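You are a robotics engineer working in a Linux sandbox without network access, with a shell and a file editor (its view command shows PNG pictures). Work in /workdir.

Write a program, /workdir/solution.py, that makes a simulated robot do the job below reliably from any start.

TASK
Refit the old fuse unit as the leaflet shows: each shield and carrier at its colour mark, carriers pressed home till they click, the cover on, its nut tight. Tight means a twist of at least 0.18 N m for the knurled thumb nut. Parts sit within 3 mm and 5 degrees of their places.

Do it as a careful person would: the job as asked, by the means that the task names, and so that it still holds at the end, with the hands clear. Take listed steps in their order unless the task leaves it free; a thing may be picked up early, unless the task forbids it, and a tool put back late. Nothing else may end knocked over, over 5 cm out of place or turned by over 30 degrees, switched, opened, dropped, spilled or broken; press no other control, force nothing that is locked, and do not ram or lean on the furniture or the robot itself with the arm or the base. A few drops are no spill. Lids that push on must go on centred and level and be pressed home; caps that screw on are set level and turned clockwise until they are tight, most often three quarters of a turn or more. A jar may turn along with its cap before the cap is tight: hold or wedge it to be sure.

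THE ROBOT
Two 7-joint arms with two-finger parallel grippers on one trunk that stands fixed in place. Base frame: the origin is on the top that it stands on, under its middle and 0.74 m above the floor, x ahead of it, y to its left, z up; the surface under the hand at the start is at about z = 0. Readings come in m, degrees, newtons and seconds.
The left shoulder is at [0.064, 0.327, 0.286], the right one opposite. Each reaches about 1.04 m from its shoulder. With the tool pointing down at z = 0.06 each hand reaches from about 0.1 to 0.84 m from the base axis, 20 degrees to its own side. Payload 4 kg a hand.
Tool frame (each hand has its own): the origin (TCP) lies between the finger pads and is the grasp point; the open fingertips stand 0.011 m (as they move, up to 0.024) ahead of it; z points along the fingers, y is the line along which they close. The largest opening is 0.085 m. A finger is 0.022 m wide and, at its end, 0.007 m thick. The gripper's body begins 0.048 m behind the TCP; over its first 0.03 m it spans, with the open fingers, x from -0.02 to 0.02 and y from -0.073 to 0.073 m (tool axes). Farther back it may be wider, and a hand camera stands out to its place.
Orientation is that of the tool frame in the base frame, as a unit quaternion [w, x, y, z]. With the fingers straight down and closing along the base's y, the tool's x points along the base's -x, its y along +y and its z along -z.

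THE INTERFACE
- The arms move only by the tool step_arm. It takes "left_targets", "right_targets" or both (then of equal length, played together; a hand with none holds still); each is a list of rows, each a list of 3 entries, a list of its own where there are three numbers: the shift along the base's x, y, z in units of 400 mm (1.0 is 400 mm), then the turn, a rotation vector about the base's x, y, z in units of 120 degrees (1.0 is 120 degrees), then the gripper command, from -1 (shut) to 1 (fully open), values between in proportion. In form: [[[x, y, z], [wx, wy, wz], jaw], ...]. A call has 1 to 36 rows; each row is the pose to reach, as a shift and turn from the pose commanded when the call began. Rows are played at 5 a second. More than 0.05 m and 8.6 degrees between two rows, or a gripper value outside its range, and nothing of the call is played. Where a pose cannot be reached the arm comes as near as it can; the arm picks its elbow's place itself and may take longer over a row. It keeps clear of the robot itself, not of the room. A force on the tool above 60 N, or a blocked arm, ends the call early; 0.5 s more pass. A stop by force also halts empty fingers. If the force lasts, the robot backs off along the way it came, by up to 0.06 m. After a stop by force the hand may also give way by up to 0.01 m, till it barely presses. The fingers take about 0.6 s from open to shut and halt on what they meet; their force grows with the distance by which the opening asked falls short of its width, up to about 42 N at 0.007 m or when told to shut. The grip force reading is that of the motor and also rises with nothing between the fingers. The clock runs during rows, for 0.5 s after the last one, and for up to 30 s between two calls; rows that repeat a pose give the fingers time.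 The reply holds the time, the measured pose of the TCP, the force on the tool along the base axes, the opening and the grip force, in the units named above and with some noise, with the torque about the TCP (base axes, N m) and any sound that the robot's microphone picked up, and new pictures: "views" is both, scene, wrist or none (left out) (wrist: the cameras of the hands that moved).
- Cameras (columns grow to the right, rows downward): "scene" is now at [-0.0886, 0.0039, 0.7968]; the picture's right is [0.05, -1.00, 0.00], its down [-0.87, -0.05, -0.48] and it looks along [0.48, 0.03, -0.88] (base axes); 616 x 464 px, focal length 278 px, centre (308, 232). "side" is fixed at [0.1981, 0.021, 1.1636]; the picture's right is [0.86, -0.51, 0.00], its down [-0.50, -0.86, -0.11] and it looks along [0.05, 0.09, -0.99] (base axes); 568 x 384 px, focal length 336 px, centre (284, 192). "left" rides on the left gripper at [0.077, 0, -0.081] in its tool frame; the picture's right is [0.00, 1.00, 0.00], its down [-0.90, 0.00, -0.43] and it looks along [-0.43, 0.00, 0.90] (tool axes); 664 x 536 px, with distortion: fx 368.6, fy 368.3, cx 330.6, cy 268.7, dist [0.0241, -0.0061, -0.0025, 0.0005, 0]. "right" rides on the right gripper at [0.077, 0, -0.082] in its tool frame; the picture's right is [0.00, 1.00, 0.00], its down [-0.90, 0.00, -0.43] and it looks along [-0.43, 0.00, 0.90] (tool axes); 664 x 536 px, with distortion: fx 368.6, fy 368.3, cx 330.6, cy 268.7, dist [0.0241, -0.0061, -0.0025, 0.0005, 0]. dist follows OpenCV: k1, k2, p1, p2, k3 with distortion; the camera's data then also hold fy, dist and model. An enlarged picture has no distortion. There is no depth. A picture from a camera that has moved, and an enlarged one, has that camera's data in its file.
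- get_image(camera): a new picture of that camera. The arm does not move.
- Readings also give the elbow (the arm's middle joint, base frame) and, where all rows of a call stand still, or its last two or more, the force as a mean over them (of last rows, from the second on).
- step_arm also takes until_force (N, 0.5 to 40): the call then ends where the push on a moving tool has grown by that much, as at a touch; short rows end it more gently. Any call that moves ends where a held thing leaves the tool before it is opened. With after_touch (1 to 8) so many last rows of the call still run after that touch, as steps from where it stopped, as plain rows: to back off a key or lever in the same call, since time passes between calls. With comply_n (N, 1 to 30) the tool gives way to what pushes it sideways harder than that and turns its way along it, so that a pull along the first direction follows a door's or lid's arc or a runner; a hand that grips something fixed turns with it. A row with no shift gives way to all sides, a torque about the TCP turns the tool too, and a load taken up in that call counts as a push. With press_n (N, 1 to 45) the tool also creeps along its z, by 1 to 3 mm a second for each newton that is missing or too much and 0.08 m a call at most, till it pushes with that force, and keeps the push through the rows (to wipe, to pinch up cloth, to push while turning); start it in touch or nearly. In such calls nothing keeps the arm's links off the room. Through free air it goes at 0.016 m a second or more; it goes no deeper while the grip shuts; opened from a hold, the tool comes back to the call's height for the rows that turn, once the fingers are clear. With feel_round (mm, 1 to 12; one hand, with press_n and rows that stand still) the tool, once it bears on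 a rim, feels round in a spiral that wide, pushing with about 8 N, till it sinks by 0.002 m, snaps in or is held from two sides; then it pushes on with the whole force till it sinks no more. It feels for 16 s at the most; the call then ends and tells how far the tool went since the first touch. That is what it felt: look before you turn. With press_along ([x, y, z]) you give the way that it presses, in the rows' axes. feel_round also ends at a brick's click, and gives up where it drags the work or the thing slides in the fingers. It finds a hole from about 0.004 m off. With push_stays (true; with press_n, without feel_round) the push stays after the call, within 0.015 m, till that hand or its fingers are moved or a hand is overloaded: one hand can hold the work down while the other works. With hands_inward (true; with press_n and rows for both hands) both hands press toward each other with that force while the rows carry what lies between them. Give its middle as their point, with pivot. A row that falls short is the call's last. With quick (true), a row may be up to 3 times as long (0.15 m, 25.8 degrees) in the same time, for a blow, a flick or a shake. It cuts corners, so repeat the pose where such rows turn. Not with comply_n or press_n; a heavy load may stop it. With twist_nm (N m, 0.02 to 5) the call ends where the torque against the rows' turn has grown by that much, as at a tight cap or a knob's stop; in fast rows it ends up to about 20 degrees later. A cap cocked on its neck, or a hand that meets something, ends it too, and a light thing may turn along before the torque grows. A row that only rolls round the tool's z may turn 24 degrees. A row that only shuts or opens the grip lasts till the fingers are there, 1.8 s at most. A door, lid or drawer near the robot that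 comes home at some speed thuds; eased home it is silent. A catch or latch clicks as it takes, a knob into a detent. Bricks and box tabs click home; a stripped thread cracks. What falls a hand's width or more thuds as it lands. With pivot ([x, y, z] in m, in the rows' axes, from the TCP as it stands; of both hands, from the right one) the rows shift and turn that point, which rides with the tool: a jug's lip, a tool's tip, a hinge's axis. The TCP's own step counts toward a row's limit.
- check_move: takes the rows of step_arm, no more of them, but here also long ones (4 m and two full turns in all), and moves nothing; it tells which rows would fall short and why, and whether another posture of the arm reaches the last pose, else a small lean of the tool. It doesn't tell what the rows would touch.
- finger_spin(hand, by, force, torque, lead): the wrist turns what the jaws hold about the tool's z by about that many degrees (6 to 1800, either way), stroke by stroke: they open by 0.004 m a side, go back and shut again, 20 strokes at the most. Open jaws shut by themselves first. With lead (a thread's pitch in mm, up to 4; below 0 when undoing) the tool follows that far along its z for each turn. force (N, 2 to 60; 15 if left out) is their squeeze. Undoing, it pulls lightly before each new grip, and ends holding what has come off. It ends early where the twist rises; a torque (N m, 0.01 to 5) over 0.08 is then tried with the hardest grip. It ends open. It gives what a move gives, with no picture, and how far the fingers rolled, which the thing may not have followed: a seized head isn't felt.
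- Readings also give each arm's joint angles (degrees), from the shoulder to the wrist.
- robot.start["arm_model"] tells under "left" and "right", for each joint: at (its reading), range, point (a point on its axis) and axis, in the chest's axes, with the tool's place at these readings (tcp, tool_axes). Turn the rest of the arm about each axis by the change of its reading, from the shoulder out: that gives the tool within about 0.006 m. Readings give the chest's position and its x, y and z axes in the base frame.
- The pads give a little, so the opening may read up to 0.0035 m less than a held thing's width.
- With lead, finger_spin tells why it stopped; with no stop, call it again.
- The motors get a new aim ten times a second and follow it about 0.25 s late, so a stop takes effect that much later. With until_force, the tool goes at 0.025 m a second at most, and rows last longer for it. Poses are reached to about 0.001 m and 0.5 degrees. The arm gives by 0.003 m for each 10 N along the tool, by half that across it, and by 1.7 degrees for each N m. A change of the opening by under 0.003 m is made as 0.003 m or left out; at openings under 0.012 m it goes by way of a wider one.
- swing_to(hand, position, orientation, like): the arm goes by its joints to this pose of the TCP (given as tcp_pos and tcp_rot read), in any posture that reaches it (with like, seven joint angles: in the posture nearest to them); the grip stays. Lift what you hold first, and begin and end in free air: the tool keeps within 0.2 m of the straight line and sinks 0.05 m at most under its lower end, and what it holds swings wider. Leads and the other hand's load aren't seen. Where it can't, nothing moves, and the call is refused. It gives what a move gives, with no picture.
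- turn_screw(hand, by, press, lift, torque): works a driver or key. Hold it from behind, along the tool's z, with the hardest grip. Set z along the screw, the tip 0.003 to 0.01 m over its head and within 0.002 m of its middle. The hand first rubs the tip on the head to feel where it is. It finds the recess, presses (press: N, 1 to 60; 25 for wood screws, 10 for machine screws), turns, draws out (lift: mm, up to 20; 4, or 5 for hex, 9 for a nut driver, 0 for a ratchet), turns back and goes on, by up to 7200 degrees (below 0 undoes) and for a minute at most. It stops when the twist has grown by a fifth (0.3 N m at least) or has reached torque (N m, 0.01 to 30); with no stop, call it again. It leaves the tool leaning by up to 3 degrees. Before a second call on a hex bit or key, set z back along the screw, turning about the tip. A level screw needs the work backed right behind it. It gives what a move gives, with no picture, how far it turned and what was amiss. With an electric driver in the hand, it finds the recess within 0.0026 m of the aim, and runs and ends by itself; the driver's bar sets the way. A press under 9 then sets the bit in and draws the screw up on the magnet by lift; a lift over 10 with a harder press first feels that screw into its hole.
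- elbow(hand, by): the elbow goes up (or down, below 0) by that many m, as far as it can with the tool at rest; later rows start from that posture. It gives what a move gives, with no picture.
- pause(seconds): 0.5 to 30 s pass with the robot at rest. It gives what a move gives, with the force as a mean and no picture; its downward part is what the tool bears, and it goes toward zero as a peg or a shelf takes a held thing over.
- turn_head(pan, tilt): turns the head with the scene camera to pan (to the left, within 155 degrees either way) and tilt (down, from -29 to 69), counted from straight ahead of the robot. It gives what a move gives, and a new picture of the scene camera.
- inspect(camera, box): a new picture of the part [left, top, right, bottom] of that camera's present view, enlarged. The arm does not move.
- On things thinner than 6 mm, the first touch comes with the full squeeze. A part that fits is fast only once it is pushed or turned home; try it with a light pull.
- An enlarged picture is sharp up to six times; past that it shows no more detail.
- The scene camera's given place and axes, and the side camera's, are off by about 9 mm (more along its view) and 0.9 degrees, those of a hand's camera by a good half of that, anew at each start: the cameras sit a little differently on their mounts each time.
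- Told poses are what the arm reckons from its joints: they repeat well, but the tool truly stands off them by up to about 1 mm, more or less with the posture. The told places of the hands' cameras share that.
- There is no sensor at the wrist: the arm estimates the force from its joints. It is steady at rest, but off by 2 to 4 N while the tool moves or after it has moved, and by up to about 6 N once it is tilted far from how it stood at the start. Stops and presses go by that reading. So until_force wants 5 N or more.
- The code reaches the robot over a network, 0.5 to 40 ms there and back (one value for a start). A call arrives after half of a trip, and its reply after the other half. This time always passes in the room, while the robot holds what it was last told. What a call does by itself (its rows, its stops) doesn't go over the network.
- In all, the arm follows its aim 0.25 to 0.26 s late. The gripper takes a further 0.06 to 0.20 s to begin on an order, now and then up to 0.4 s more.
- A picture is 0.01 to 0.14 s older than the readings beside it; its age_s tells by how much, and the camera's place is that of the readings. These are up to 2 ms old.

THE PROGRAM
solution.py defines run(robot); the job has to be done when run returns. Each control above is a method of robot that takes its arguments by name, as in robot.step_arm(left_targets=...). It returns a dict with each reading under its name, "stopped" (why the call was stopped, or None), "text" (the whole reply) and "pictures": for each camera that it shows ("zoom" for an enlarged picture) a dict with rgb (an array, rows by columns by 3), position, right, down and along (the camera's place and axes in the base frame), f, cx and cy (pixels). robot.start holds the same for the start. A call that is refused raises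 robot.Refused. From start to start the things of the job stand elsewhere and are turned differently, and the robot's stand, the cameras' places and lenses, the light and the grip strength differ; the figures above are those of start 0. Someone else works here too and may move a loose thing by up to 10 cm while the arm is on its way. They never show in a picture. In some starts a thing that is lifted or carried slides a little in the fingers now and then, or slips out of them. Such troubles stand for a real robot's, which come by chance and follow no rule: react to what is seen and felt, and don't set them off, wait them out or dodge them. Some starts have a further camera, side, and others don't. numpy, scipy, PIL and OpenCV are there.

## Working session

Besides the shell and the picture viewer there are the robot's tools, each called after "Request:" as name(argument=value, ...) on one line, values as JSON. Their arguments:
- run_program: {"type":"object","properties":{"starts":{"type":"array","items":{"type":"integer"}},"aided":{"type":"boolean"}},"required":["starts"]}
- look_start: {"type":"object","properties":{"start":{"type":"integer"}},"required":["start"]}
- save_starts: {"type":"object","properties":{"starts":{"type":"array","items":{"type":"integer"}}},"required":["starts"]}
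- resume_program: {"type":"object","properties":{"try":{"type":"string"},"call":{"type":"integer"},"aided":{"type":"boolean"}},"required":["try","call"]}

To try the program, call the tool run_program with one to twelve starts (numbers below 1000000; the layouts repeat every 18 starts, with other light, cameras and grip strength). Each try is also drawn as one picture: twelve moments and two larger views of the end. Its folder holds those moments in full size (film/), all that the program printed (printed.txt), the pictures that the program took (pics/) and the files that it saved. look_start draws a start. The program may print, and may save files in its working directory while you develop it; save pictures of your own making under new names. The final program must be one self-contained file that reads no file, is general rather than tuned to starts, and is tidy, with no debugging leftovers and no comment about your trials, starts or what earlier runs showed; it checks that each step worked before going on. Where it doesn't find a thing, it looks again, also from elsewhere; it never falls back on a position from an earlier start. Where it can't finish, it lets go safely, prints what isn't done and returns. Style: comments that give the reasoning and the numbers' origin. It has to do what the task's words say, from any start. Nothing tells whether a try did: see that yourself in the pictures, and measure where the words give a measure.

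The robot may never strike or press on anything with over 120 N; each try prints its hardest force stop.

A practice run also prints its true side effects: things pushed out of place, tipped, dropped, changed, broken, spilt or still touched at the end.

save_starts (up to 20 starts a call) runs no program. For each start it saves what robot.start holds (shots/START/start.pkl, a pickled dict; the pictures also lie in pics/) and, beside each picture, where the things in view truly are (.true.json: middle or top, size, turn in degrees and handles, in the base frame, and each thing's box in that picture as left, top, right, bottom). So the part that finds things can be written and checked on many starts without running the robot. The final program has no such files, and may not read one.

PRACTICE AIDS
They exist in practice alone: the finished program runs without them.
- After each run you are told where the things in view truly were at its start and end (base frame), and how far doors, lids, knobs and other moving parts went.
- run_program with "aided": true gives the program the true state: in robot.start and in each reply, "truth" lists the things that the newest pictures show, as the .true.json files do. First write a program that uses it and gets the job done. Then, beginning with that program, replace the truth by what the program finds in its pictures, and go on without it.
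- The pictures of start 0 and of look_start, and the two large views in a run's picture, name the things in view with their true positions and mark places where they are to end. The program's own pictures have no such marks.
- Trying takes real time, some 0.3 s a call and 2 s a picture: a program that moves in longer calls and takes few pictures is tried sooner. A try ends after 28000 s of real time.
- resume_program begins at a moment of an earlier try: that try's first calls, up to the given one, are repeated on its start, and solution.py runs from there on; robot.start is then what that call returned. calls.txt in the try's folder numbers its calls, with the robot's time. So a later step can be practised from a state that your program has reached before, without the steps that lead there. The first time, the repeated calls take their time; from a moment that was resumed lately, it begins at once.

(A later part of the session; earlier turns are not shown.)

```bash
cd /workdir; cat src/a_geometry.py src/b_models.py src/c_arm.py
```

```text
"""Refit the old fuse unit: six shields, six carriers, the cover, then the thumb nut.

The head camera gives the overview. Each hand camera is calibrated on the unit, finds a
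part once more just before it is gripped, and measures the held part against its seat.
A part that cannot go straight to its seat (it lies on its side, or too near an arm's foot,
or out of reach of the arm that reaches the seat) is first stood upright on a free spot.
Every step is checked by touch and by sight, and repeated from what is then seen.

Poses are 4 x 4 matrices in the base frame, in metres and radians.
"""
import itertools
import math
from dataclasses import dataclass, field, replace
from functools import cached_property, lru_cache

import cv2
import numpy as np
from scipy.optimize import least_squares, linear_sum_assignment
from scipy.sparse.csgraph import dijkstra
from scipy.spatial.transform import Rotation

MM = 0.001
DEG = math.pi / 180
UP = np.array([0.0, 0.0, 1.0])


class Setback(Exception):
    """A step did not work; the caller recovers, looks again and tries anew."""


class Refusal(Setback):
    """The robot refused a call; nothing has moved."""


# A degenerate picture can also upset a fit or a drawing; that is handled like any setback.
TROUBLES = (Setback, ValueError, cv2.error)


# ---------------------------------------------------------------------------- geometry

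def frame(position=(0, 0, 0), turn=(0, 0, 0)):
    """The pose with this position and this rotation vector."""
    pose = np.eye(4)
    pose[:3, :3] = cv2.Rodrigues(np.array(turn, float))[0]
    pose[:3, 3] = position
    return pose


def frame_of(position, x_axis, z_axis):
    """The pose with this z axis, and with its x axis as near to the given one as can be."""
    z_axis = normed(z_axis)
    y_axis = normed(np.cross(z_axis, x_axis))
    pose = np.eye(4)
    pose[:3] = np.column_stack([np.cross(y_axis, z_axis), y_axis, z_axis, position])
    return pose


def yawed(angle, position=(0, 0, 0)):
    return frame(position, (0, 0, angle))


def raised(pose, height):
    return frame((0, 0, height)) @ pose


def inverse(pose):
    return np.linalg.inv(pose)


def carried(pose, points):
    """Points given in a pose's own frame, in the frame that the pose is given in."""
    return np.asarray(points) @ pose[:3, :3].T + pose[:3, 3]


def normed(vectors):
    return np.asarray(vectors) / (np.linalg.norm(vectors, axis=-1, keepdims=True) + 1e-12)


def rotation_vector(pose):
    return Rotation.from_matrix(pose[:3, :3]).as_rotvec()


def apart(first, second):
    """The distance and the angle between two poses."""
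    step = inverse(first) @ second
    return np.linalg.norm(step[:3, 3]), np.linalg.norm(rotation_vector(step))


def circle(sides):
    angles = np.arange(sides) * 2 * math.pi / sides
    return np.column_stack([np.cos(angles), np.sin(angles)])


SQUARE = np.array([[1.0, 1.0], [-1.0, 1.0], [-1.0, -1.0], [1.0, -1.0]])


def signed_distance(points, pose, half, cylinder):
    """How far points lie from the surface of a box or a cylinder (or of several); below zero inside."""
    beyond = np.abs((points - pose[..., None, :3, 3]) @ pose[..., :3, :3])
    beyond[..., 0] = np.where(cylinder[..., None], np.hypot(beyond[..., 0], beyond[..., 1]), beyond[..., 0])
    beyond[..., 1] -= cylinder[..., None] * 10
    beyond -= half[..., None, :]
    return np.linalg.norm(np.maximum(beyond, 0), axis=-1) + np.minimum(beyond.max(-1), 0)


@dataclass(eq=False)
class Solid:
    """A box, or a cylinder along its own z, by its middle and its half sizes."""
    pose: np.ndarray
    half: np.ndarray
    cylinder: bool = False

    def at(self, pose):
        return Solid(pose @ self.pose, self.half, self.cylinder)

    def grown(self, margin):
        return Solid(self.pose, self.half + margin, self.cylinder)

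    @property
    def rim(self):
        return (circle(20) if self.cylinder else SQUARE) * self.half[:2]

    @property
    def corners(self):
        levels = [np.column_stack([self.rim, np.full(len(self.rim), z)])
                  for z in (-self.half[2], self.half[2])]
        return carried(self.pose, np.vstack(levels))

    def distance(self, point):
        return signed_distance(point, self.pose, self.half, np.asarray(self.cylinder))[0]

    def hides(self, eye, points):
        """Which points the solid hides from the eye."""
        start = (eye - self.pose[:3, 3]) @ self.pose[:3, :3]
        rays = (points - eye) @ self.pose[:3, :3] + 1e-12
        cuts = np.stack([(-self.half - start) / rays, (self.half - start) / rays])
        if self.cylinder:
            square = (rays[:, :2] ** 2).sum(1)
            nearest = -rays[:, :2] @ start[:2] / square
            chord = np.sqrt(np.maximum(nearest ** 2 - (start[:2] @ start[:2] - self.half[0] ** 2) / square, 0))
            cuts[..., :2] = np.stack([nearest - chord, nearest + chord])[..., None]
        enter, leave = cuts.min(0).max(-1), cuts.max(0).min(-1)
        return (enter < leave) & (enter < 1) & (enter > 0)

    def balls(self):
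        """Rows of x, y, z, radius that stand for the solid: balls inside it, and its corners."""
        radius = self.half.min()
        spans = [np.linspace(radius - half, half - radius, 1 + math.ceil((half / radius - 1) * 1.5))
                 for half in self.half]
        middles = carried(self.pose, list(itertools.product(*spans)))
        corners = self.corners[::2 if self.cylinder else 1]
        return np.vstack([np.column_stack([middles, np.full(len(middles), radius)]),
                          np.column_stack([corners, np.zeros(len(corners))])])


def box(x, y, z, cylinder=False):
    """A solid from its spans along x, y and z, in millimetres."""
    spans = np.array([x, y, z], float) * MM
    return Solid(frame(spans.mean(1)), np.abs(spans[:, 1] - spans[:, 0]) / 2, cylinder)


def post(radius, z):
    """An upright cylinder round the z axis, in millimetres."""
    return box((-radius, radius), (-radius, radius), z, cylinder=True)


def rod(start, end, radius):
    """A cylinder between two points, in metres."""
    axis = np.subtract(end, start)
    pose = frame_of(np.add(start, end) / 2, np.eye(3)[np.argmin(np.abs(axis))], axis)
    return Solid(pose, np.array([radius, radius, np.linalg.norm(axis) / 2]), cylinder=True)


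def placed(solids, pose, margin=0.0):
    return [solid.at(pose).grown(margin) for solid in solids]


def gaps(clusters, solids):
    """For each solid and each cluster of balls, the least distance; over 30 mm, a lower bound."""
    shapes = [np.array([getattr(solid, name) for solid in solids]) for name in ("pose", "half", "cylinder")]
    middles = clusters[..., :3].mean(1)
    bounds = (np.linalg.norm(clusters[..., :3] - middles[:, None], axis=2) + clusters[..., 3]).max(1)
    least = signed_distance(middles, *shapes) - bounds
    solid, cluster = np.nonzero(least < 30 * MM)
    near = signed_distance(clusters[cluster, :, :3], *(shape[solid] for shape in shapes))
    least[solid, cluster] = (near - clusters[cluster, :, 3]).min(1)
    return least


# ---------------------------------------------------------------------------- shapes
# Sizes are in millimetres and were measured in calibrated pictures and by touch.

# A point on an edge: its direction, the normals of the two faces that meet there, the way
# to its darker side if that is known, whether it shows even when both faces are in view,
# and the radius to which it is rounded.
EDGE = np.dtype([("point", float, 3), ("along", float, 3), ("faces", float, (2, 3)),
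                 ("dark", float, 3), ("crease", bool), ("rounding", float)])


def edge(start, end, faces, dark=(0, 0, 0), crease=True, rounding=0.0):
    """Points along one edge, clear of its corners; long edges get them more thinly."""
    length = np.linalg.norm(end - start)
    count = max(1, round(2.5 * math.sqrt(length / MM)) - 3)
    shares = np.arange(1, count + 1)[:, None] / (count + 1)
    points = np.zeros(count, EDGE)
    points["point"], points["along"] = start + shares * (end - start), (end - start) / length
    points["faces"], points["dark"], points["crease"], points["rounding"] = faces, dark, crease, rounding
    return points


def moved_edges(edges, pose):
    edges = edges.copy()
    for name in ("point", "along", "faces", "dark"):
        edges[name] = edges[name] @ pose[:3, :3].T
    edges["point"] += pose[:3, 3]
    return edges


def solid_edges(solid, rounding=0.0):
    """A solid's edges. The points of a rounded edge lie on the axis of its rounding."""
    low, high = np.split(solid.grown(-rounding).corners, 2)
    axis = solid.pose[:3, 2]
    sides = normed(np.cross(np.roll(low, -1, 0) - low, axis))
    return np.concatenate([edge(start, end, (sides[i - 1], face), crease=sharp and not rounding, rounding=rounding)
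                           for i in range(len(low)) for start, end, face, sharp in (
                               (low[i - 1], low[i], -axis, True), (high[i - 1], high[i], axis, True),
                               (low[i], high[i], sides[i], not solid.cylinder))])


def patch_edges(solid, face=1):
    """The rim of a hole or of a printed patch on a solid's top (1) or bottom (-1): dark inside."""
    rim = np.split(solid.corners, 2)[face > 0]
    axis = solid.pose[:3, 2]
    return np.concatenate([edge(start, end, (face * axis,) * 2, normed(np.cross(axis, end - start)))
                           for start, end in zip(np.roll(rim, 1, 0), rim)])


# The ways in which a box can lie.
FLAT, OVER = frame(), frame(turn=(0, math.pi, 0))
ON_SIDE, ON_END = frame(turn=(0, math.pi / 2, 0)), frame(turn=(math.pi / 2, 0, 0))


@dataclass(eq=False)
class Kind:
    """A kind of loose thing. Its z is up when it is fitted, and it is gripped along its y."""
    name: str
    solids: list                 # its body first, round the origin
    rests: tuple = (FLAT,)       # the ways in which it can lie
    holes: list = field(default_factory=list)
    rounding: float = 0.0        # of its body's edges
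    reversible: bool = False     # the same when turned over
    grip_depth: float = 0.0      # how far the fingertips go below the body's middle
    seat_height: float = 0.0     # of the body's middle over the unit's face, when fitted
    bears: float = 0.0           # how high over its seat it rests when it has just been put in
    misses: float = 0.0          # and how high if it has missed its way in

    @cached_property
    def edges(self):
        return np.concatenate([solid_edges(self.solids[0], self.rounding), *map(solid_edges, self.solids[1:])]
                              + [patch_edges(hole, face) for hole in self.holes for face in (1, -1)])

    @cached_property
    def cores(self):
        """Its solids, shrunk so that they hide its far edges and not its near ones."""
        return [solid.grown(-0.4 * MM - (solid is self.solids[0]) * self.rounding / 2) for solid in self.solids]

    @cached_property
    def corners(self):
        return np.vstack([solid.corners for solid in self.solids])

    @property
    def half(self):
        return self.solids[0].half

    def lowest(self, pose):
        return carried(pose, self.corners)[:, 2].min()

    def resting(self, turn, x, y, level):
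        """The pose of such a thing when it stands turned like this on a surface at this level."""
        pose = frame((x, y, 0))
        pose[:3, :3] = turn[:3, :3]
        return raised(pose, level - self.lowest(pose))


BLADE_SPOTS = (-15, 15)
SHIELD = Kind("shield", [box((-13, 13), (-26, 26), (-6, 6))], (FLAT, ON_SIDE, ON_END),
              [box((-5.5, 5.5), (y - 1.75, y + 1.75), (-6, 6)) for y in BLADE_SPOTS], 1.3 * MM, reversible=True,
              grip_depth=1.3 * MM, seat_height=2 * MM, misses=4 * MM)
CARRIER = Kind("carrier", [box((-11, 11), (-24, 24), (-13, 13))]
               + [box((-5, 5), (y - 1.3, y + 1.3), (-31, -13)) for y in BLADE_SPOTS],
               (FLAT, ON_SIDE, OVER, ON_END), rounding=2.1 * MM,
               grip_depth=6 * MM, seat_height=21 * MM, bears=6 * MM, misses=18 * MM)
COVER = Kind("cover", [box((-135, 135), (-37, 37), (-21.5, 21.5))]
             + [box((x - 25, x + 25), (-7, 7), (21.5, 36.5)) for x in (-67, 67)],
             holes=[post(3.5, (18, 21.5))], seat_height=21.5 * MM, misses=10.4 * MM)
NUT = Kind("nut", [post(13, (-5.25, 5.25)), post(7.8, (-9.75, -5.25))], (FLAT, ON_END),
           [post(3.3, (-9.75, 5.25))], grip_depth=6 * MM, seat_height=52.8 * MM, bears=6 * MM, misses=8.9 * MM)
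HOLDER = Kind("holder", [box((-75, 75), (-70, 70), (-11, 11))])


@dataclass(eq=False)
class Thing:
    """A loose thing as it was last seen."""
    kind: Kind
    colour: str
    pose: np.ndarray
    match: float = 0.0           # how well the picture bore it out, from 0 to 1
    grain: float = MM            # the size of a pixel on it
    seated: bool = False
    shades: tuple = ()           # of a white or grey part: how white each view found it

    def __str__(self):
        return f"{self.colour} {self.kind.name}".strip()

    @property
    def place(self):
        return self.pose[:3, 3]

    @property
    def trust(self):
        return self.match / math.sqrt(self.grain)

    def solids(self, margin=0.0):
        return placed(self.kind.solids, self.pose, margin)

    def add_shades(self, shades):
        """A shadow can make white look grey, so all views of a pale part have a say."""
        self.shades += shades
        if self.shades:
            self.colour = "white" if np.mean(self.shades) > 0 else "grey"


# The unit. Its frame stands on its face at the foot of the stud, x toward the main switch.
FACE_HEIGHT = 42 * MM
WAYS = (-108, -66, -24, 24, 66, 108)
CASE = box((-154, 204.5), (-61.5, 47.5), (-30, 0))
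BOARD = box((-172, 222), (-77, 63), (-42, -30))
SWITCH = box((155, 195), (-30, 30), (0, 12))
LEVER = box((164, 186), (-24, 0), (12, 28))
STUD = post(2.75, (0, 51))
RIBS = [box((-132, 132), (side * 37.5, side * 41), (0, 3)) for side in (-1, 1)]
MARKS = [box((x - 18.5, x + 18.5), (-52.5, -41.6), (0.2, 0.2)) for x in WAYS]
POCKETS = [box((x - 13.5, x + 13.5), (-26.5, 26.5), (-4, 0)) for x in WAYS]
SLOTS = [box((x - 6, x + 6), (y - 2.4, y + 2.4), (-4, -4)) for x in WAYS for y in BLADE_SPOTS]
UNIT_SOLIDS = [CASE, BOARD, SWITCH, LEVER, STUD, *RIBS]
UNIT_EDGES = np.concatenate([patch_edges(patch) for patch in MARKS + POCKETS + SLOTS])

# The leaflet leans on its stand like a tent, 420 wide, 193 deep and 265 high. Its frame stands on
# the middle of its front foot, x away from the robot.
LEAFLET_HALF_WIDTH = 210
LEAFLET_SOLIDS = [box((-2, 2), (-LEAFLET_HALF_WIDTH, LEAFLET_HALF_WIDTH), (0, math.hypot(run, 265)))
                  .at(frame((foot * MM, 0, 0), (0, math.atan2(run, 265), 0)))
                  for foot, run in ((0, 125), (193, -68))]

# The robot's own mast: foot, ball joint, bracket, pole and head.
MAST = [post(51, (0, 36)), post(36, (36, 90)), box((-130, 74), (-24, 24), (82, 108)),
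        rod((0.02, 0, 0.1), (-0.13, 0, 0.75), 0.025), box((-200, -30), (-90, 90), (720, 880))]
< truncated lines 358-426 >
...ight[2, 3]])

    def forward(self, postures):
        """For each posture the tool's pose, a point on each joint, and each joint's axis."""
        turns = np.atleast_2d(postures) - self.home
        poses = np.tile(np.eye(4), (len(turns), 1, 1))
        joints, axes = np.empty((2, len(turns), 7, 3))
        for index, (point, axis) in enumerate(zip(self.points, self.axes)):
            joints[:, index] = poses[:, :3, :3] @ point + poses[:, :3, 3]
            axes[:, index] = poses[:, :3, :3] @ axis
            step = Rotation.from_rotvec(turns[:, index, None] * axis).as_matrix()
            poses[:, :3, :3] = poses[:, :3, :3] @ step
            poses[:, :3, 3] = joints[:, index] - poses[:, :3, :3] @ point
        return poses @ self.tool, joints, axes

    def follow(self, postures, pose):
        """Bring postures to a near pose with the least joint motion; tell which got there."""
        for _ in range(5):
            poses, joints, axes = self.forward(postures)
            turns = Rotation.from_matrix(pose[:3, :3] @ poses[:, :3, :3].transpose(0, 2, 1))
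            misses = np.hstack([pose[:3, 3] - poses[:, :3, 3], 0.3 * turns.as_rotvec()])
            rates = np.concatenate([np.cross(axes, poses[:, None, :3, 3] - joints), 0.3 * axes], 2)
            damped = rates.transpose(0, 2, 1) @ rates + 1e-5 * np.eye(6)
            postures = postures + (rates @ np.linalg.solve(damped, misses[..., None]))[..., 0]
        return postures, np.linalg.norm(misses, axis=1) < 0.2 * MM

    def slack(self, postures):
        """How far the tightest joint is from where it should stop.

        Near a limit the arm would swing its elbow elsewhere, so 4 degrees are kept from it.
        The elbow's bend follows from the reach alone, and may come closer.
        """
        spare = np.minimum(postures - self.limits[:, 0], self.limits[:, 1] - postures)
        return (spare - np.array([4, 4, 4, 0.7, 4, 4, 4]) * DEG).min(-1)

    def postures(self, pose):
        """Postures for a tool pose, with the elbow up or swung aside by up to 60 degrees."""
        upper, fore, hand = self.lengths
        wrist = pose[:3, 3] - hand * pose[:3, 2] - self.shoulder
        span = np.linalg.norm(wrist)
        # The elbow's limit keeps the wrist 0.243 m from the shoulder.
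        if not 0.245 < span < upper + fore - 0.01:
            return np.zeros((0, 7))
        above, aside, toward = frame_of((0, 0, 0), UP, wrist)[:3, :3].T
        along = (span ** 2 + upper ** 2 - fore ** 2) / (2 * span)
        swings = np.arange(-60, 61, 20)[:, None] * DEG
        elbows = along * toward + math.sqrt(upper ** 2 - along ** 2) * (
            np.cos(swings) * above + np.sin(swings) * aside)
        hinges = normed(np.cross(elbows, wrist - elbows))
        first, second = (np.stack([np.cross(hinges, link), hinges, link], 2)
                         for link in (normed(elbows), normed(wrist - elbows)))
        bend = np.full((len(swings), 1), math.acos(first[0, :, 2] @ second[0, :, 2]))
        last = second.transpose(0, 2, 1) @ pose[:3, :3] @ self.upright[:3, :3].T
        found = np.vstack([np.hstack([shoulder, bend, roll])
                           for shoulder in self.ball_joint(first) for roll in self.ball_joint(last)])
        # That ignores the few millimetres of offset between the links; follow() takes them up.
        found, reached = self.follow(found * self.signs, pose)
        found = (found + math.pi) % (2 * math.pi) - math.pi
        # Keeping the shoulder's turn and both links' rolls small keeps all postures in one family,
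        # with short ways between them, and none that reaches round behind the mast.
        untwisted = (np.abs(found[:, [0, 2, 4]]) < np.array([128, 92, 120]) * DEG).all(1)
        return found[reached & untwisted & (self.slack(found) > 0)]

    @staticmethod
    def ball_joint(turns):
        """The two sets of roll, bend, roll angles that give each rotation."""
        angles = np.column_stack([np.arctan2(turns[:, 1, 2], turns[:, 0, 2]),
                                  np.arccos(np.clip(turns[:, 2, 2], -1, 1)),
                                  np.arctan2(turns[:, 2, 1], -turns[:, 2, 0])])
        return angles, angles * [1, -1, 1] + [math.pi, 0, math.pi]

    def link_balls(self, joints):
        """The links as balls, for each set of joint points, from the middle of the upper arm on."""
        shares = np.linspace(1 / 6, 1, 6)[:, None]
        links = [np.concatenate([joints[:, [start]] * (1 - shares) + joints[:, [end]] * shares,
                                 np.full((len(joints), len(shares), 1), radius)], 2)
                 for start, end, radius in LINKS]
        return np.concatenate(links, 1)[:, 2:]

    def solids(self, posture, opening):
        """The moving part of the arm as solids."""
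        pose, joints, _ = (value[0] for value in self.forward(posture))
        links = [rod(joints[start], joints[end], radius).grown(np.array([0, 0, 0.05]))
                 for start, end, radius in LINKS]
        return links + placed(PALM + finger_solids(opening), pose)

    @cached_property
    def foot(self):
        """The column under the shoulder, with the socket block at its back."""
        return placed([post(49, (0, 200)), box((-72, 0), (-40, 40), (0, 90)), post(64, (200, 335))],
                      frame((*self.shoulder[:2], 0)))


def effort(start, ends):
    """The cost of going from one posture to others.

    The longest joint travel sets the time; an elbow that ends swung aside costs extra.
    """
    travel = np.abs(ends - start)
    return travel.max(-1) + 0.2 * travel.sum(-1) + 0.5 * np.abs(ends[..., 2])


class Arm:
    """One arm: its readings, its moves and what it holds."""

    def __init__(self, robot, side):
        self.robot, self.side, self.chain = robot, side, Chain(robot.start, side)
        self.asked_opening = FULL_OPENING
        self.load = None           # the Thing in the fingers
        self.grip = None           # how it is held
        self.fallen = None         # a Thing that has left the fingers, where it was last held
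        self.refuge = None         # the pose in free air from which the hand has come down
        self.correction = None     # from the camera's told place to its true one
        self.read(robot.start)
        # Where the camera sits on the tool, as told; it gives the tool's pose for a picture.
        self.mount = inverse(self.pose) @ camera_pose(robot.start["pictures"][side])

    def read(self, reply):
        w, x, y, z = reply[f"{self.side}_tcp_rot"]
        self.pose = frame(reply[f"{self.side}_tcp_pos"], Rotation.from_quat([x, y, z, w]).as_rotvec())
        self.posture = np.radians(reply[f"{self.side}_joint angles"])
        self.opening = reply[f"{self.side}_gripper_width"]
        self.reply = reply

    def call(self, control, **arguments):
        """Run a control, and raise a Setback if it is refused or if the load is gone after it."""
        try:
            self.read(control(**arguments))
        except self.robot.Refused as reason:
            raise Refusal(f"refused: {reason}") from None
        # The pads give by up to 3.5 mm; less than that, and the fingers have shut on nothing.
        if self.load and self.opening < self.grip.width - 5 * MM:
            self.fallen = self.unload()
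            raise Setback(f"the {self.fallen} left the fingers")

    def unload(self):
        thing, self.load = self.load, None
        thing.pose = self.pose @ self.grip.pose
        return thing

    def rows(self, steps, **options):
        """Play rows, each a shift and a rotation vector from the pose now commanded."""
        jaw = 2 * self.asked_opening / FULL_OPENING - 1
        rows = [[[float(value) / 0.4 for value in step[:3]],
                 [float(value) / (120 * DEG) for value in step[3:]], float(jaw)] for step in steps]
        self.call(self.robot.step_arm, **{f"{self.side}_targets": rows}, **options)

    def shift(self, offset, turn=(0, 0, 0), stride=25 * MM, **options):
        """Move in a straight line, and rest for a row so that the arm catches up."""
        count = math.ceil(max(np.linalg.norm(offset) / stride, np.linalg.norm(turn) / (7 * DEG), 1))
        shares = np.append(np.linspace(0, 1, min(count, 35) + 1)[1:], 1)
        self.rows(shares[:, None] * np.append(offset, turn), **options)

    def line(self, pose, **options):
        self.shift(pose[:3, 3] - self.pose[:3, 3], rotation_vector(pose @ inverse(self.pose)), **options)

    def settle(self, pose):
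        """Take out the last of the miss at a pose; the joints stick, and stop up to 1 mm short."""
        for _ in range(3):
            distance, angle = apart(self.pose, pose)
            if distance < 0.25 * MM and angle < 0.2 * DEG:
                return
            self.line(pose)

    def dip(self, pose, force=TOUCH, **options):
        """Go toward a pose until something is met; retreat() leads back. Tells whether it got there."""
        self.refuge = self.pose if self.refuge is None else self.refuge
        self.line(pose, until_force=force, **options)
        return apart(self.pose, pose)[0] < 2.5 * MM

    def bear_down(self, force, rows=4, **options):
        """Push straight down with a force; the push ends with the call."""
        self.rows(np.zeros((rows, 6)), press_n=force, press_along=[0, 0, -1], **options)

    def retreat(self):
        refuge, self.refuge = self.refuge, None
        if refuge is not None:
            self.line(refuge)

    def set_fingers(self, opening):
        if min(opening, FULL_OPENING) != self.asked_opening:
            self.asked_opening = min(opening, FULL_OPENING)
            self.rows(np.zeros((2, 6)))

    def look(self):
        """A new view from the hand's camera, which also tells where the tool now stands."""
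        view = View(self.robot.get_image(camera=self.side)["pictures"][self.side], self.correction)
        self.pose = view.told @ inverse(self.mount)
        return view

    def hand_solids(self):
        """The fingers and their load, where they are now."""
        load = placed(self.load.kind.solids, self.grip.pose) if self.load else []
        return placed(finger_solids(self.opening) + load, self.pose)

    def balls(self):
        return hand_balls(self.opening, self.load.kind, self.grip) if self.load else hand_balls(self.opening)

    def reach(self, pose, lift, balls, solids):
        """Postures with the tool shifted off a pose by `lift`, from which it can go straight there."""
        levels = np.array([frame(share * lift) @ pose for share in np.linspace(1, 0, 4)])
        if gaps(balls_at(balls, levels), solids).min() < CLEAR:
            return np.zeros((0, 7))
        tops = track = self.chain.postures(levels[0])
        if not len(tops):
            return tops
        room = np.full(len(tops), np.inf)
        for level in levels:
            track, good = self.chain.follow(track, level)
            good &= (self.chain.slack(track) > 0) & (np.abs(track - tops).max(1) < 35 * DEG)
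            links = self.chain.link_balls(self.chain.forward(track)[1])
            room = np.minimum(room, np.where(good, gaps(links, solids).min(0), -1))
        # Postures that are much more cramped than the best are left out.
        return tops[room > np.clip(0.7 * room.max(), 0, 20 * MM)]

    def clearances(self, postures, balls, solids):
        """For each posture and each solid, how far the arm stays from it."""
        poses, joints, _ = self.chain.forward(postures)
        return np.minimum(gaps(balls_at(balls, poses), solids), gaps(self.chain.link_balls(joints), solids)).T

    def route(self, start, goal, balls, solids):
        """Postures that lead to the goal along straight joint lines clear of the solids, or None."""
        ends = np.array([start, goal])
        # 12 mm to spare, except round solids that the ends themselves are nearer to.
        wanted = np.minimum(12 * MM, self.clearances(ends, balls, solids).min(0) - 1 * MM)

        def clear(first, last):
            count = 2 + int(np.abs(last - first).max() / (2 * DEG))
            return (self.clearances(np.linspace(first, last, count), balls, solids) > wanted).all()

        if clear(start, goal):
            return [goal]
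        # Ways round: the direct way with the arm raised high, where the wrist is free to turn; the
        # direct way lifted by several heights; and postures scattered about those.
        stops = []
        for posture in np.linspace(start, goal, 5):
            stops += [np.array([share * posture[0], *np.radians([20, 0, 80]), *posture[4:]]) for share in (1, 0.5)]
            pose = self.chain.forward(posture)[0][0]
            for height in (0.04, 0.09, 0.16, 0.25):
                posture = self.chain.follow(posture, raised(pose, height))[0][0]
                stops.append(posture)
        scatter = np.random.default_rng(0).normal
        stops = np.vstack([stops, *(scatter(stops, size * DEG) for size in (8, 15, 25, 35))])
        stops = stops[(self.chain.slack(stops) > 0) & (self.clearances(stops, balls, solids) > wanted).all(1)]
        nodes = np.vstack([ends, stops])
        costs = effort(nodes[:, None], nodes[None]) ** 1.2 + 0.5
        for _ in range(150):
            previous = dijkstra(costs, indices=1, return_predecessors=True)[1]
            if previous[0] < 0:
                break
            path = [0]
            while path[-1] != 1:
                path.append(previous[path[-1]])
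            blocked = next((leg for leg in zip(path, path[1:]) if not clear(*nodes[list(leg)])), None)
            if blocked is None:
                return list(nodes[path[1:]])
            costs[blocked] = costs[blocked[::-1]] = np.inf
        return None

    def swing(self, goal):
        """Go along the straight joint line to a posture."""
        poses = self.chain.forward(np.linspace(self.posture, goal, 15))[0]
        path = poses[:, :3, 3]
        x, y, z, w = Rotation.from_matrix(poses[-1, :3, :3]).as_quat().tolist()
        # swing_to keeps the tool within 0.2 m of the straight line and at most 0.05 m under its lower
        # end. A line that strays farther is halved, and so is a long one that is refused all the same.
        stray = np.linalg.norm(path - np.linspace(path[0], path[-1], 15), axis=1).max()
        halve = stray > 0.17 or path[:, 2].min() < min(path[0, 2], path[-1, 2]) - 0.04
        if not halve:
            try:
                self.call(self.robot.swing_to, hand=self.side, position=path[-1].tolist(),
                          orientation=[w, x, y, z], like=np.degrees(goal).tolist())
            except Refusal:
                halve = np.abs(goal - self.posture).max() > 20 * DEG
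                if not halve:
                    raise
        if halve:
            self.swing((self.posture + goal) / 2)
            self.swing(goal)
        distance, angle = apart(self.pose, poses[-1])
        if distance > 10 * MM or angle > 3 * DEG:
            raise Setback(f"the {self.side} arm stopped short")
```

```bash
cd /workdir; sed -n 165,175p src/b_models.py; sed -n 1,75p src/c_arm.py; cat src/f_bench.py
```

```text
                  .at(frame((foot * MM, 0, 0), (0, math.atan2(run, 265), 0)))
                  for foot, run in ((0, 125), (193, -68))]

# The robot's own mast: foot, ball joint, bracket, pole and head.
MAST = [post(51, (0, 36)), post(36, (36, 90)), box((-130, 74), (-24, 24), (82, 108)),
        rod((0.02, 0, 0.1), (-0.13, 0, 0.75), 0.025), box((-200, -30), (-90, 90), (720, 880))]
TABLE = box((-100, 800), (-1300, 1300), (-100, 0))
WALL = box((720, 900), (-1500, 1500), (0, 1500))
CLUTTER = box((-100, 800), (-1300, 1300), (0, 60))    # any loose thing, seen or not, is lower


# ---------------------------------------------------------------------------- the arms

FULL_OPENING = 85 * MM
PAD_HALF_WIDTH = 11 * MM
TOUCH = 8            # newtons; ends a guarded move, and is well over the force reading's 2 to 4 N of error
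CLEAR = 1.5 * MM     # the least that the hand keeps from anything, on top of that thing's own margin


def tip_reach(opening):
    """How far the fingertips stand ahead of the TCP.

    They swing on a link; this arc gives the stated 11 mm when open and 24 mm at the most.
    """
    return math.sqrt((57.15 * MM) ** 2 - (opening / 2 - 5.4 * MM) ** 2) - 32.5 * MM


def finger_solids(opening):
    """Tips, pads and knuckles in the tool frame: stated sizes, the rest from pictures."""
    tip, inner = tip_reach(opening) / MM, opening / 2 / MM
    return [box((-width, width), (side * inner, side * (inner + thickness)), z)
            for side in (-1, 1)
            for width, thickness, z in ((11, 7, (tip - 7, tip)), (11, 13, (tip - 40, tip - 6)),
                                        (18, 31, (-60, tip - 40)))]


# The gripper's body, its neck, a plug on the neck, the camera and the camera's housing.
PALM = [box((-20, 20), (-73, 73), (-95, -48)), post(42, (-200, -90)),
        box((-53, -30), (-18, 18), (-125, -80)), box((60, 101), (-17, 17), (-118, -77)),
        box((35, 83), (-46, 46), (-186, -138))]
PALM_BALLS = np.vstack([solid.balls() for solid in PALM])

# Upper arm, forearm and wrist run between these joints. The links are 46 mm in radius; the
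# rest is for their bends and for the elbow, whose place the arm picks by itself.
LINKS = ((1, 3, 0.068), (3, 5, 0.062), (5, 6, 0.054))


@lru_cache
def hand_balls(opening, kind=None, grip=None):
    """The hand, and a thing of this kind in this grip, as balls in the tool frame."""
    load = placed(kind.solids, grip.pose) if kind else []
    return np.vstack([PALM_BALLS] + [solid.balls() for solid in finger_solids(opening) + load])


def balls_at(balls, poses):
    middles = np.einsum("nij,bj->nbi", poses[:, :3, :3], balls[:, :3]) + poses[:, None, :3, 3]
    return np.concatenate([middles, np.broadcast_to(balls[:, 3:], (*middles.shape[:2], 1))], 2)


class Chain:
    """One arm's kinematics from the robot's own arm model. A posture is seven joint angles."""

    def __init__(self, start, side):
        model = start["arm_model"][side]
        axes = np.array(start["chest axes"])
        chest = frame_of(start["chest position"], axes[0], axes[2])
        self.home, self.limits = np.radians(model["at"]), np.radians(model["range"])
        self.points = carried(chest, model["point"])
        self.axes = normed(np.array(model["axis"]) @ chest[:3, :3].T)
        self.tool = chest @ frame_of(model["tcp"], model["tool_axes"][0], model["tool_axes"][2])
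        # With all joints at zero the arm stands straight up, which shows its lengths.
        self.upright, joints, axes = (value[0] for value in self.forward(np.zeros(7)))
        self.signs = np.sign(axes.sum(1))
        self.shoulder = np.array([*joints[0, :2], joints[1, 2]])
        self.lengths = np.diff([*joints[[1, 3, 5], 2], self.upright[2, 3]])

    def forward(self, postures):
        """For each posture the tool's pose, a point on each joint, and each joint's axis."""
        turns = np.atleast_2d(postures) - self.home
        poses = np.tile(np.eye(4), (len(turns), 1, 1))
        joints, axes = np.empty((2, len(turns), 7, 3))
        for index, (point, axis) in enumerate(zip(self.points, self.axes)):
            joints[:, index] = poses[:, :3, :3] @ point + poses[:, :3, 3]
            axes[:, index] = poses[:, :3, :3] @ axis


# ---------------------------------------------------------------------------- the workplace

CELL = 10 * MM
# Tints of the six colour marks, as View.tints gives them.
MARK_TINTS = {"white": (0.26, 0, 0.45), "grey": (0.24, 0.08, -0.1), "red": (1.4, -0.1, -1.1),
              "green": (-0.5, -0.5, -0.15), "blue": (-0.8, 0.65, -0.5), "yellow": (0.42, -1.2, 0.25)}


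class Bench:
    """All that has been seen of the table, and of the things on it."""

    def __init__(self, arms):
        self.arms = arms
        self.unit = self.leaflet = None
        self.things = []
        # A grid over the table: which cells belong to it, and which were seen to be bare.
        x, y = np.meshgrid(np.arange(-0.1, 0.76, CELL), np.arange(-1.1, 1.1, CELL), indexing="ij")
        self.cells = np.dstack([x, y, np.zeros_like(x)])
        self.table = np.ones(x.shape, bool)
        self.bare = np.zeros(x.shape, bool)

    def known(self, kind, colour=""):
        """The best sighting of a thing, or None."""
        return max((thing for thing in self.things if (thing.kind, thing.colour) == (kind, colour)),
                   key=lambda thing: (thing.seated, thing.match), default=None)

    def held(self, kind):
        return any(arm.load and arm.load.kind is kind for arm in self.arms)

    def covered(self):
        return any(thing.seated and thing.kind is COVER for thing in self.things)

    def forget(self, thing):
        self.things = [other for other in self.things if other is not thing]

    def fixtures(self):
        """The mast, the arms' feet, the unit and the leaflet, each with a margin for its place."""
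        solids = placed(MAST + [solid for arm in self.arms for solid in arm.chain.foot], frame(), 6 * MM)
        if self.leaflet is None:
            # Before the first look: nothing is taller than the stud, but for the leaflet at the back.
            return solids + [box((0, 720), (-900, 900), (0, 110)), box((390, 720), (-900, 900), (0, 270))]
        return solids + placed(UNIT_SOLIDS, self.unit) + placed(LEAFLET_SOLIDS, self.leaflet, 15 * MM)

    def surroundings(self, but=None):
        """All that stands still, but for one thing."""
        return [TABLE, WALL] + self.fixtures() + [solid for thing in self.things if thing is not but
                                                  for solid in thing.solids(0 if thing.seated else 1 * MM)]

    def obstacles(self, arm, others, but=None):
        """What an arm must keep clear of, with the other arm in the posture `others`."""
        other, = (each for each in self.arms if each is not arm)
        return self.surroundings(but) + placed(other.chain.solids(others, FULL_OPENING), frame(), 25 * MM)

    def footprint(self, solids):
        """The cells under the solids."""
        mask = np.zeros(self.bare.shape, np.uint8)
        origin = self.cells[0, 0]
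        axes = np.array([self.cells[0, 1] - origin, self.cells[1, 0] - origin]) / CELL ** 2
        for solid in solids:
            fill(mask, cv2.convexHull(np.float32((solid.corners - origin) @ axes.T))[:, 0], 1)
        return mask > 0

    def standing(self):
        """The cells on which something is known to stand."""
        low = [solid for solid in self.fixtures() if solid.corners[:, 2].min() < 0.05]
        return self.footprint(low + [solid for thing in self.things for solid in thing.solids()])

    def within_reach(self):
        """The cells that an arm reaches with its tool pointing down, and from which it reaches the unit."""
        spans = [np.linalg.norm(self.cells[..., :2] - place[:2], axis=2)
                 for place in (self.unit[:3, 3], *(arm.chain.shoulder for arm in self.arms))]
        return (spans[0] < 0.75) & (np.minimum(spans[1], spans[2]) < 0.75)

    def unseen(self):
        """The patches of the table, large enough for a part, that no picture has shown."""
        behind_leaflet = self.footprint([box((0, 500), (-LEAFLET_HALF_WIDTH, LEAFLET_HALF_WIDTH), (0, 0)).at(self.leaflet)])
        unseen = self.table & self.within_reach() & ~(self.bare | self.standing() | behind_leaflet)
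        return cv2.morphologyEx(unseen.astype(np.uint8), cv2.MORPH_OPEN, np.ones((2, 2), np.uint8)) > 0

    def free_spots(self, room):
        """Places with so much bare table all round, and the room that each really has."""
        free = CELL * cv2.distanceTransform((self.bare & ~self.standing()).astype(np.uint8), cv2.DIST_L2, 5)
        spots, free = self.cells[::4, ::4], free[::4, ::4]
        return spots[free > room], free[free > room]

    def outline_table(self, view):
        """Take the table's extent from a view of all of it: the hull of its larger teal patches."""
        teal = cv2.morphologyEx(view.sample(view.table, self.cells).astype(np.uint8),
                                cv2.MORPH_OPEN, np.ones((7, 7), np.uint8))
        if teal.any():
            fill(teal, cv2.convexHull(cv2.findNonZero(teal))[:, 0], 1)
            self.table = teal > 0

    def follow_leaflet(self, view):
        """Find the leaflet in the head camera's whole picture, unless its last place fits that as well."""
        last, self.leaflet = self.leaflet, None
        classes = self.cleaned(view)
        self.leaflet = sight_leaflet(view, classes)

        def conflicts(pose):
            """How many pixels show the table within its outline, or white outside it."""
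            within = view.silhouette(placed(LEAFLET_SOLIDS, pose))
            return np.count_nonzero(np.where(within, classes == TEAL, classes == PALE))

        # With an arm before its foot, anything white may pass for it. A shift of 10 mm is about 600 pixels.
        if last is not None and (self.leaflet is None or conflicts(self.leaflet) > conflicts(last) - 600):
            self.leaflet = last

    def unit_outline(self, view):
        """The pixels that show the unit itself, rather than the cover on it."""
        cover = self.known(COVER).solids(-3 * MM) if self.covered() else []
        return view.silhouette(placed([CASE, BOARD], self.unit, 6 * MM)) & ~view.silhouette(cover)

    def cleaned(self, view):
        """The view's colour classes without what could be mistaken for a loose thing."""
        classes = view.classes.copy()
        on_table = np.zeros(classes.shape, np.uint8)
        columns, rows = cv2.convexHull(cv2.findNonZero(self.table.astype(np.uint8)))[:, 0].T
        fill(on_table, view.hull(self.cells[rows, columns]), 1)
        robot = placed(MAST, frame(), 8 * MM) + [solid for arm in self.arms for solid in
                                                 arm.chain.foot + arm.chain.solids(arm.posture, arm.opening)]
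        if self.leaflet is not None:
            corners = [solid.corners for solid in placed(LEAFLET_SOLIDS, self.leaflet, 8 * MM)]
            fill(on_table, view.hull(np.vstack(corners)), 0)
        classes[(view.silhouette(robot) | (on_table == 0)) & ~view.table] = UNKNOWN
        # At a flat angle, parts hide each other and their places are uncertain.
        classes[~view.steep(56 * DEG)] = UNKNOWN
        hidden = [solid.grown(1.5 * MM) for arm in self.arms for solid in arm.hand_solids()]
        hidden += placed([SWITCH, LEVER, *MARKS], self.unit, 2 * MM)
        classes[self.unit_outline(view) & np.isin(classes, (WOOD, BROWN))] = CREAM
        # With the cover on, the seated parts don't show, and the nut may sit on the stud.
        if not self.covered():
            hidden += placed([STUD], self.unit, 2 * MM)
            for thing in self.things:
                # A part may have fallen onto a seated one, so other colours stay. A carrier that is
                # missing may stand on its own shield.
                if thing.seated and (thing.kind is not SHIELD or self.known(CARRIER, thing.colour) or self.held(CARRIER)):
                    others = [hue for hue in HUES if hue != hue_of(thing)] + [PALE] * (hue_of(thing) in HUES)
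                    classes[view.silhouette(thing.solids(2 * MM)) & ~np.isin(classes, others)] = FITTED
        classes[view.silhouette(hidden)] = UNKNOWN
        return classes

    def stands(self, view, kind, rest, pixel):
        """Where a part's middle may be if it shows at this pixel, and the odds: one for each level that bears it."""
        height = kind.resting(rest, 0, 0, 0)[2, 3]
        upright = kind is CARRIER and rest is FLAT
        # Only after a fall would a part stand on a narrow face, or lie on top of something.
        odds = 1 if rest is FLAT or (kind is CARRIER and rest is ON_SIDE) else 0.8
        # Besides on a top: in a pocket, on a shield, or with the blades in a shield's or the holder's slots.
        in_unit = [-4] if kind is SHIELD and rest is FLAT else [-10, -4, 8] if upright else [8]
        supports = [(CASE.at(self.unit), [0, *in_unit])]
        supports += [(thing.solids()[0], [-18, 0] if upright and thing.kind is HOLDER else [0])
                     for thing in self.things if thing.kind in (HOLDER, COVER)]
        if kind is NUT and rest is FLAT:
            supports.append((STUD.at(self.unit), [-2.5]))
        on_table = view.ground(pixel, height)
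        places = [(on_table, odds)] if all(solid.grown(UP).distance(on_table) > 0 for solid, _ in supports) else []
        for solid, offsets in supports:
            for offset in offsets:
                place = view.ground(pixel, solid.corners[:, 2].max() + offset * MM + height)
                if solid.grown(UP).distance(place) < 3 * MM:
                    places.append((place, odds * (1 if offset < 0 else 0.85)))
        return places

    def study(self, view, small=True):
        """Bring the list of things up to date with a view. Gives the things found in it."""
        classes = self.cleaned(view)
        self.bare |= view.sample(np.isin(classes, (TEAL, SHADE)), self.cells) & self.table
        evidence = classes.copy()
        large = [sight_large(view, classes, kind, self.known(kind)) for kind in (HOLDER, COVER)
                 if not (self.known(kind) and self.known(kind).seated)]
        found = self.merge(view, evidence, [thing for thing in large if thing], (HOLDER, COVER))
        if not small:
            return found
        # Wood and brown would pass for a carrier's brass blades, and the cover's dull sheen for a grey part.
        sheen = np.isin(classes, (BROWN, PALE, CREAM)) & ((classes != CREAM) | (view.tints[..., 2] < 0.1))
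        for kind, own in ((HOLDER, np.isin(classes, (WOOD, BROWN))), (COVER, sheen)):
            if self.known(kind):
                classes[view.silhouette(self.known(kind).solids(3 * MM)) & own] = SUPPORT
        # Yellow comes last, when the brass blades of the other carriers have been wiped out.
        parts = [part for hue in (RED, GREEN, BLUE, PALE, YELLOW) for part in
                 sight_parts(view, classes, self.stands, hue, (SHIELD, CARRIER) + (NUT,) * (hue == YELLOW))]
        # Where the brass nut mirrors the light, its top looks like wood, or as pale as the unit's face.
        classes[np.isin(classes, (WOOD, CREAM)) & ~self.unit_outline(view)] = YELLOW
        parts += sight_parts(view, classes, self.stands, YELLOW, (NUT,))
        return found + self.merge(view, evidence, parts, (SHIELD, CARRIER, NUT))

    def merge(self, view, classes, found, kinds):
        """Weigh new sightings against old ones of these kinds; drop what is seen to be gone."""
        fresh = list(found)
        for old in [thing for thing in self.things if thing.kind in kinds and not thing.seated]:
            own = hue_of(old)
            table = {**dict.fromkeys((TEAL, WOOD) if own == PALE else (TEAL, SHADE, WOOD, CREAM), -1), own: 1}
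            filled, shown = coverage(view, layers(classes, table)[..., 0], old.solids()[:1])
            rivals = [new for new in fresh if hue_of(new) == own and (
                old.kind in (HOLDER, COVER) or np.linalg.norm(new.place - old.place) < 30 * MM)]
            if shown > 0.4 and filled < -0.5:
                self.forget(old)
            elif any(new.trust > 0.7 * old.trust for new in rivals):
                self.forget(old)
                for new in rivals:
                    new.add_shades(old.shades)
            else:
                for new in rivals:
                    fresh.remove(new)
                    old.add_shades(new.shades)
        self.things += fresh
        return found

    def screens(self):
        """What may hide the unit's edges or a part's."""
        return (placed([STUD, SWITCH, LEVER], self.unit, 1 * MM)
                + [solid.grown(1.5 * MM) for arm in self.arms for solid in arm.hand_solids()])

    def measure_unit(self, view):
        """The unit's pose as this view has it, which takes in the small errors of the arm's posture.

        The parts that are in their seats count with it, in place of the edges that they cover.
        """
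        seated = [(thing.kind, inverse(self.unit) @ thing.pose) for thing in self.things if thing.seated]
        edges = UNIT_EDGES
        for kind, pose in seated:
            body = kind.solids[0].at(pose)
            covered = signed_distance(edges["point"], body.pose, body.half, np.asarray(False)) < 3 * MM
            edges = np.concatenate([edges[~covered], moved_edges(kind.edges, pose)])
        cores = [core for kind, pose in seated for core in placed(kind.cores, pose)]
        loose = self.screens() + [solid for thing in self.things if not thing.seated for solid in thing.solids(1 * MM)]
        pose, share = fit_edges(view, edges, self.unit, spread_of((1, 1, 0.4), (0.15, 0.15, 0.2)),
                                lambda at: placed(cores, at) + loose)
        if share < 0.4:
            raise Setback("the unit cannot be made out")
        return pose

    def read_marks(self, views):
        """The colours of the six ways: the one-to-one match with the marks' tints."""
        costs = np.zeros((len(MARKS), len(MARK_TINTS)))
        for view, (row, mark) in itertools.product(views, enumerate(MARKS)):
            inner = mark.at(self.unit).grown(np.array([-3, -2.5, 0]) * MM)
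            if view.inside(view.pixels(inner.corners)).all():
                tint = np.median(view.tints[view.silhouette([inner])], 0)
                costs[row] += np.linalg.norm(np.array(list(MARK_TINTS.values())) - tint, axis=1)
        return [list(MARK_TINTS)[column] for column in linear_sum_assignment(costs)[1]]


def hue_of(thing):
    """The colour class of a thing's body."""
    by_kind = {HOLDER: WOOD, COVER: BROWN, NUT: YELLOW}
    return by_kind.get(thing.kind) or {name: hue for hue, name in HUES.items()}.get(thing.colour, PALE)
```

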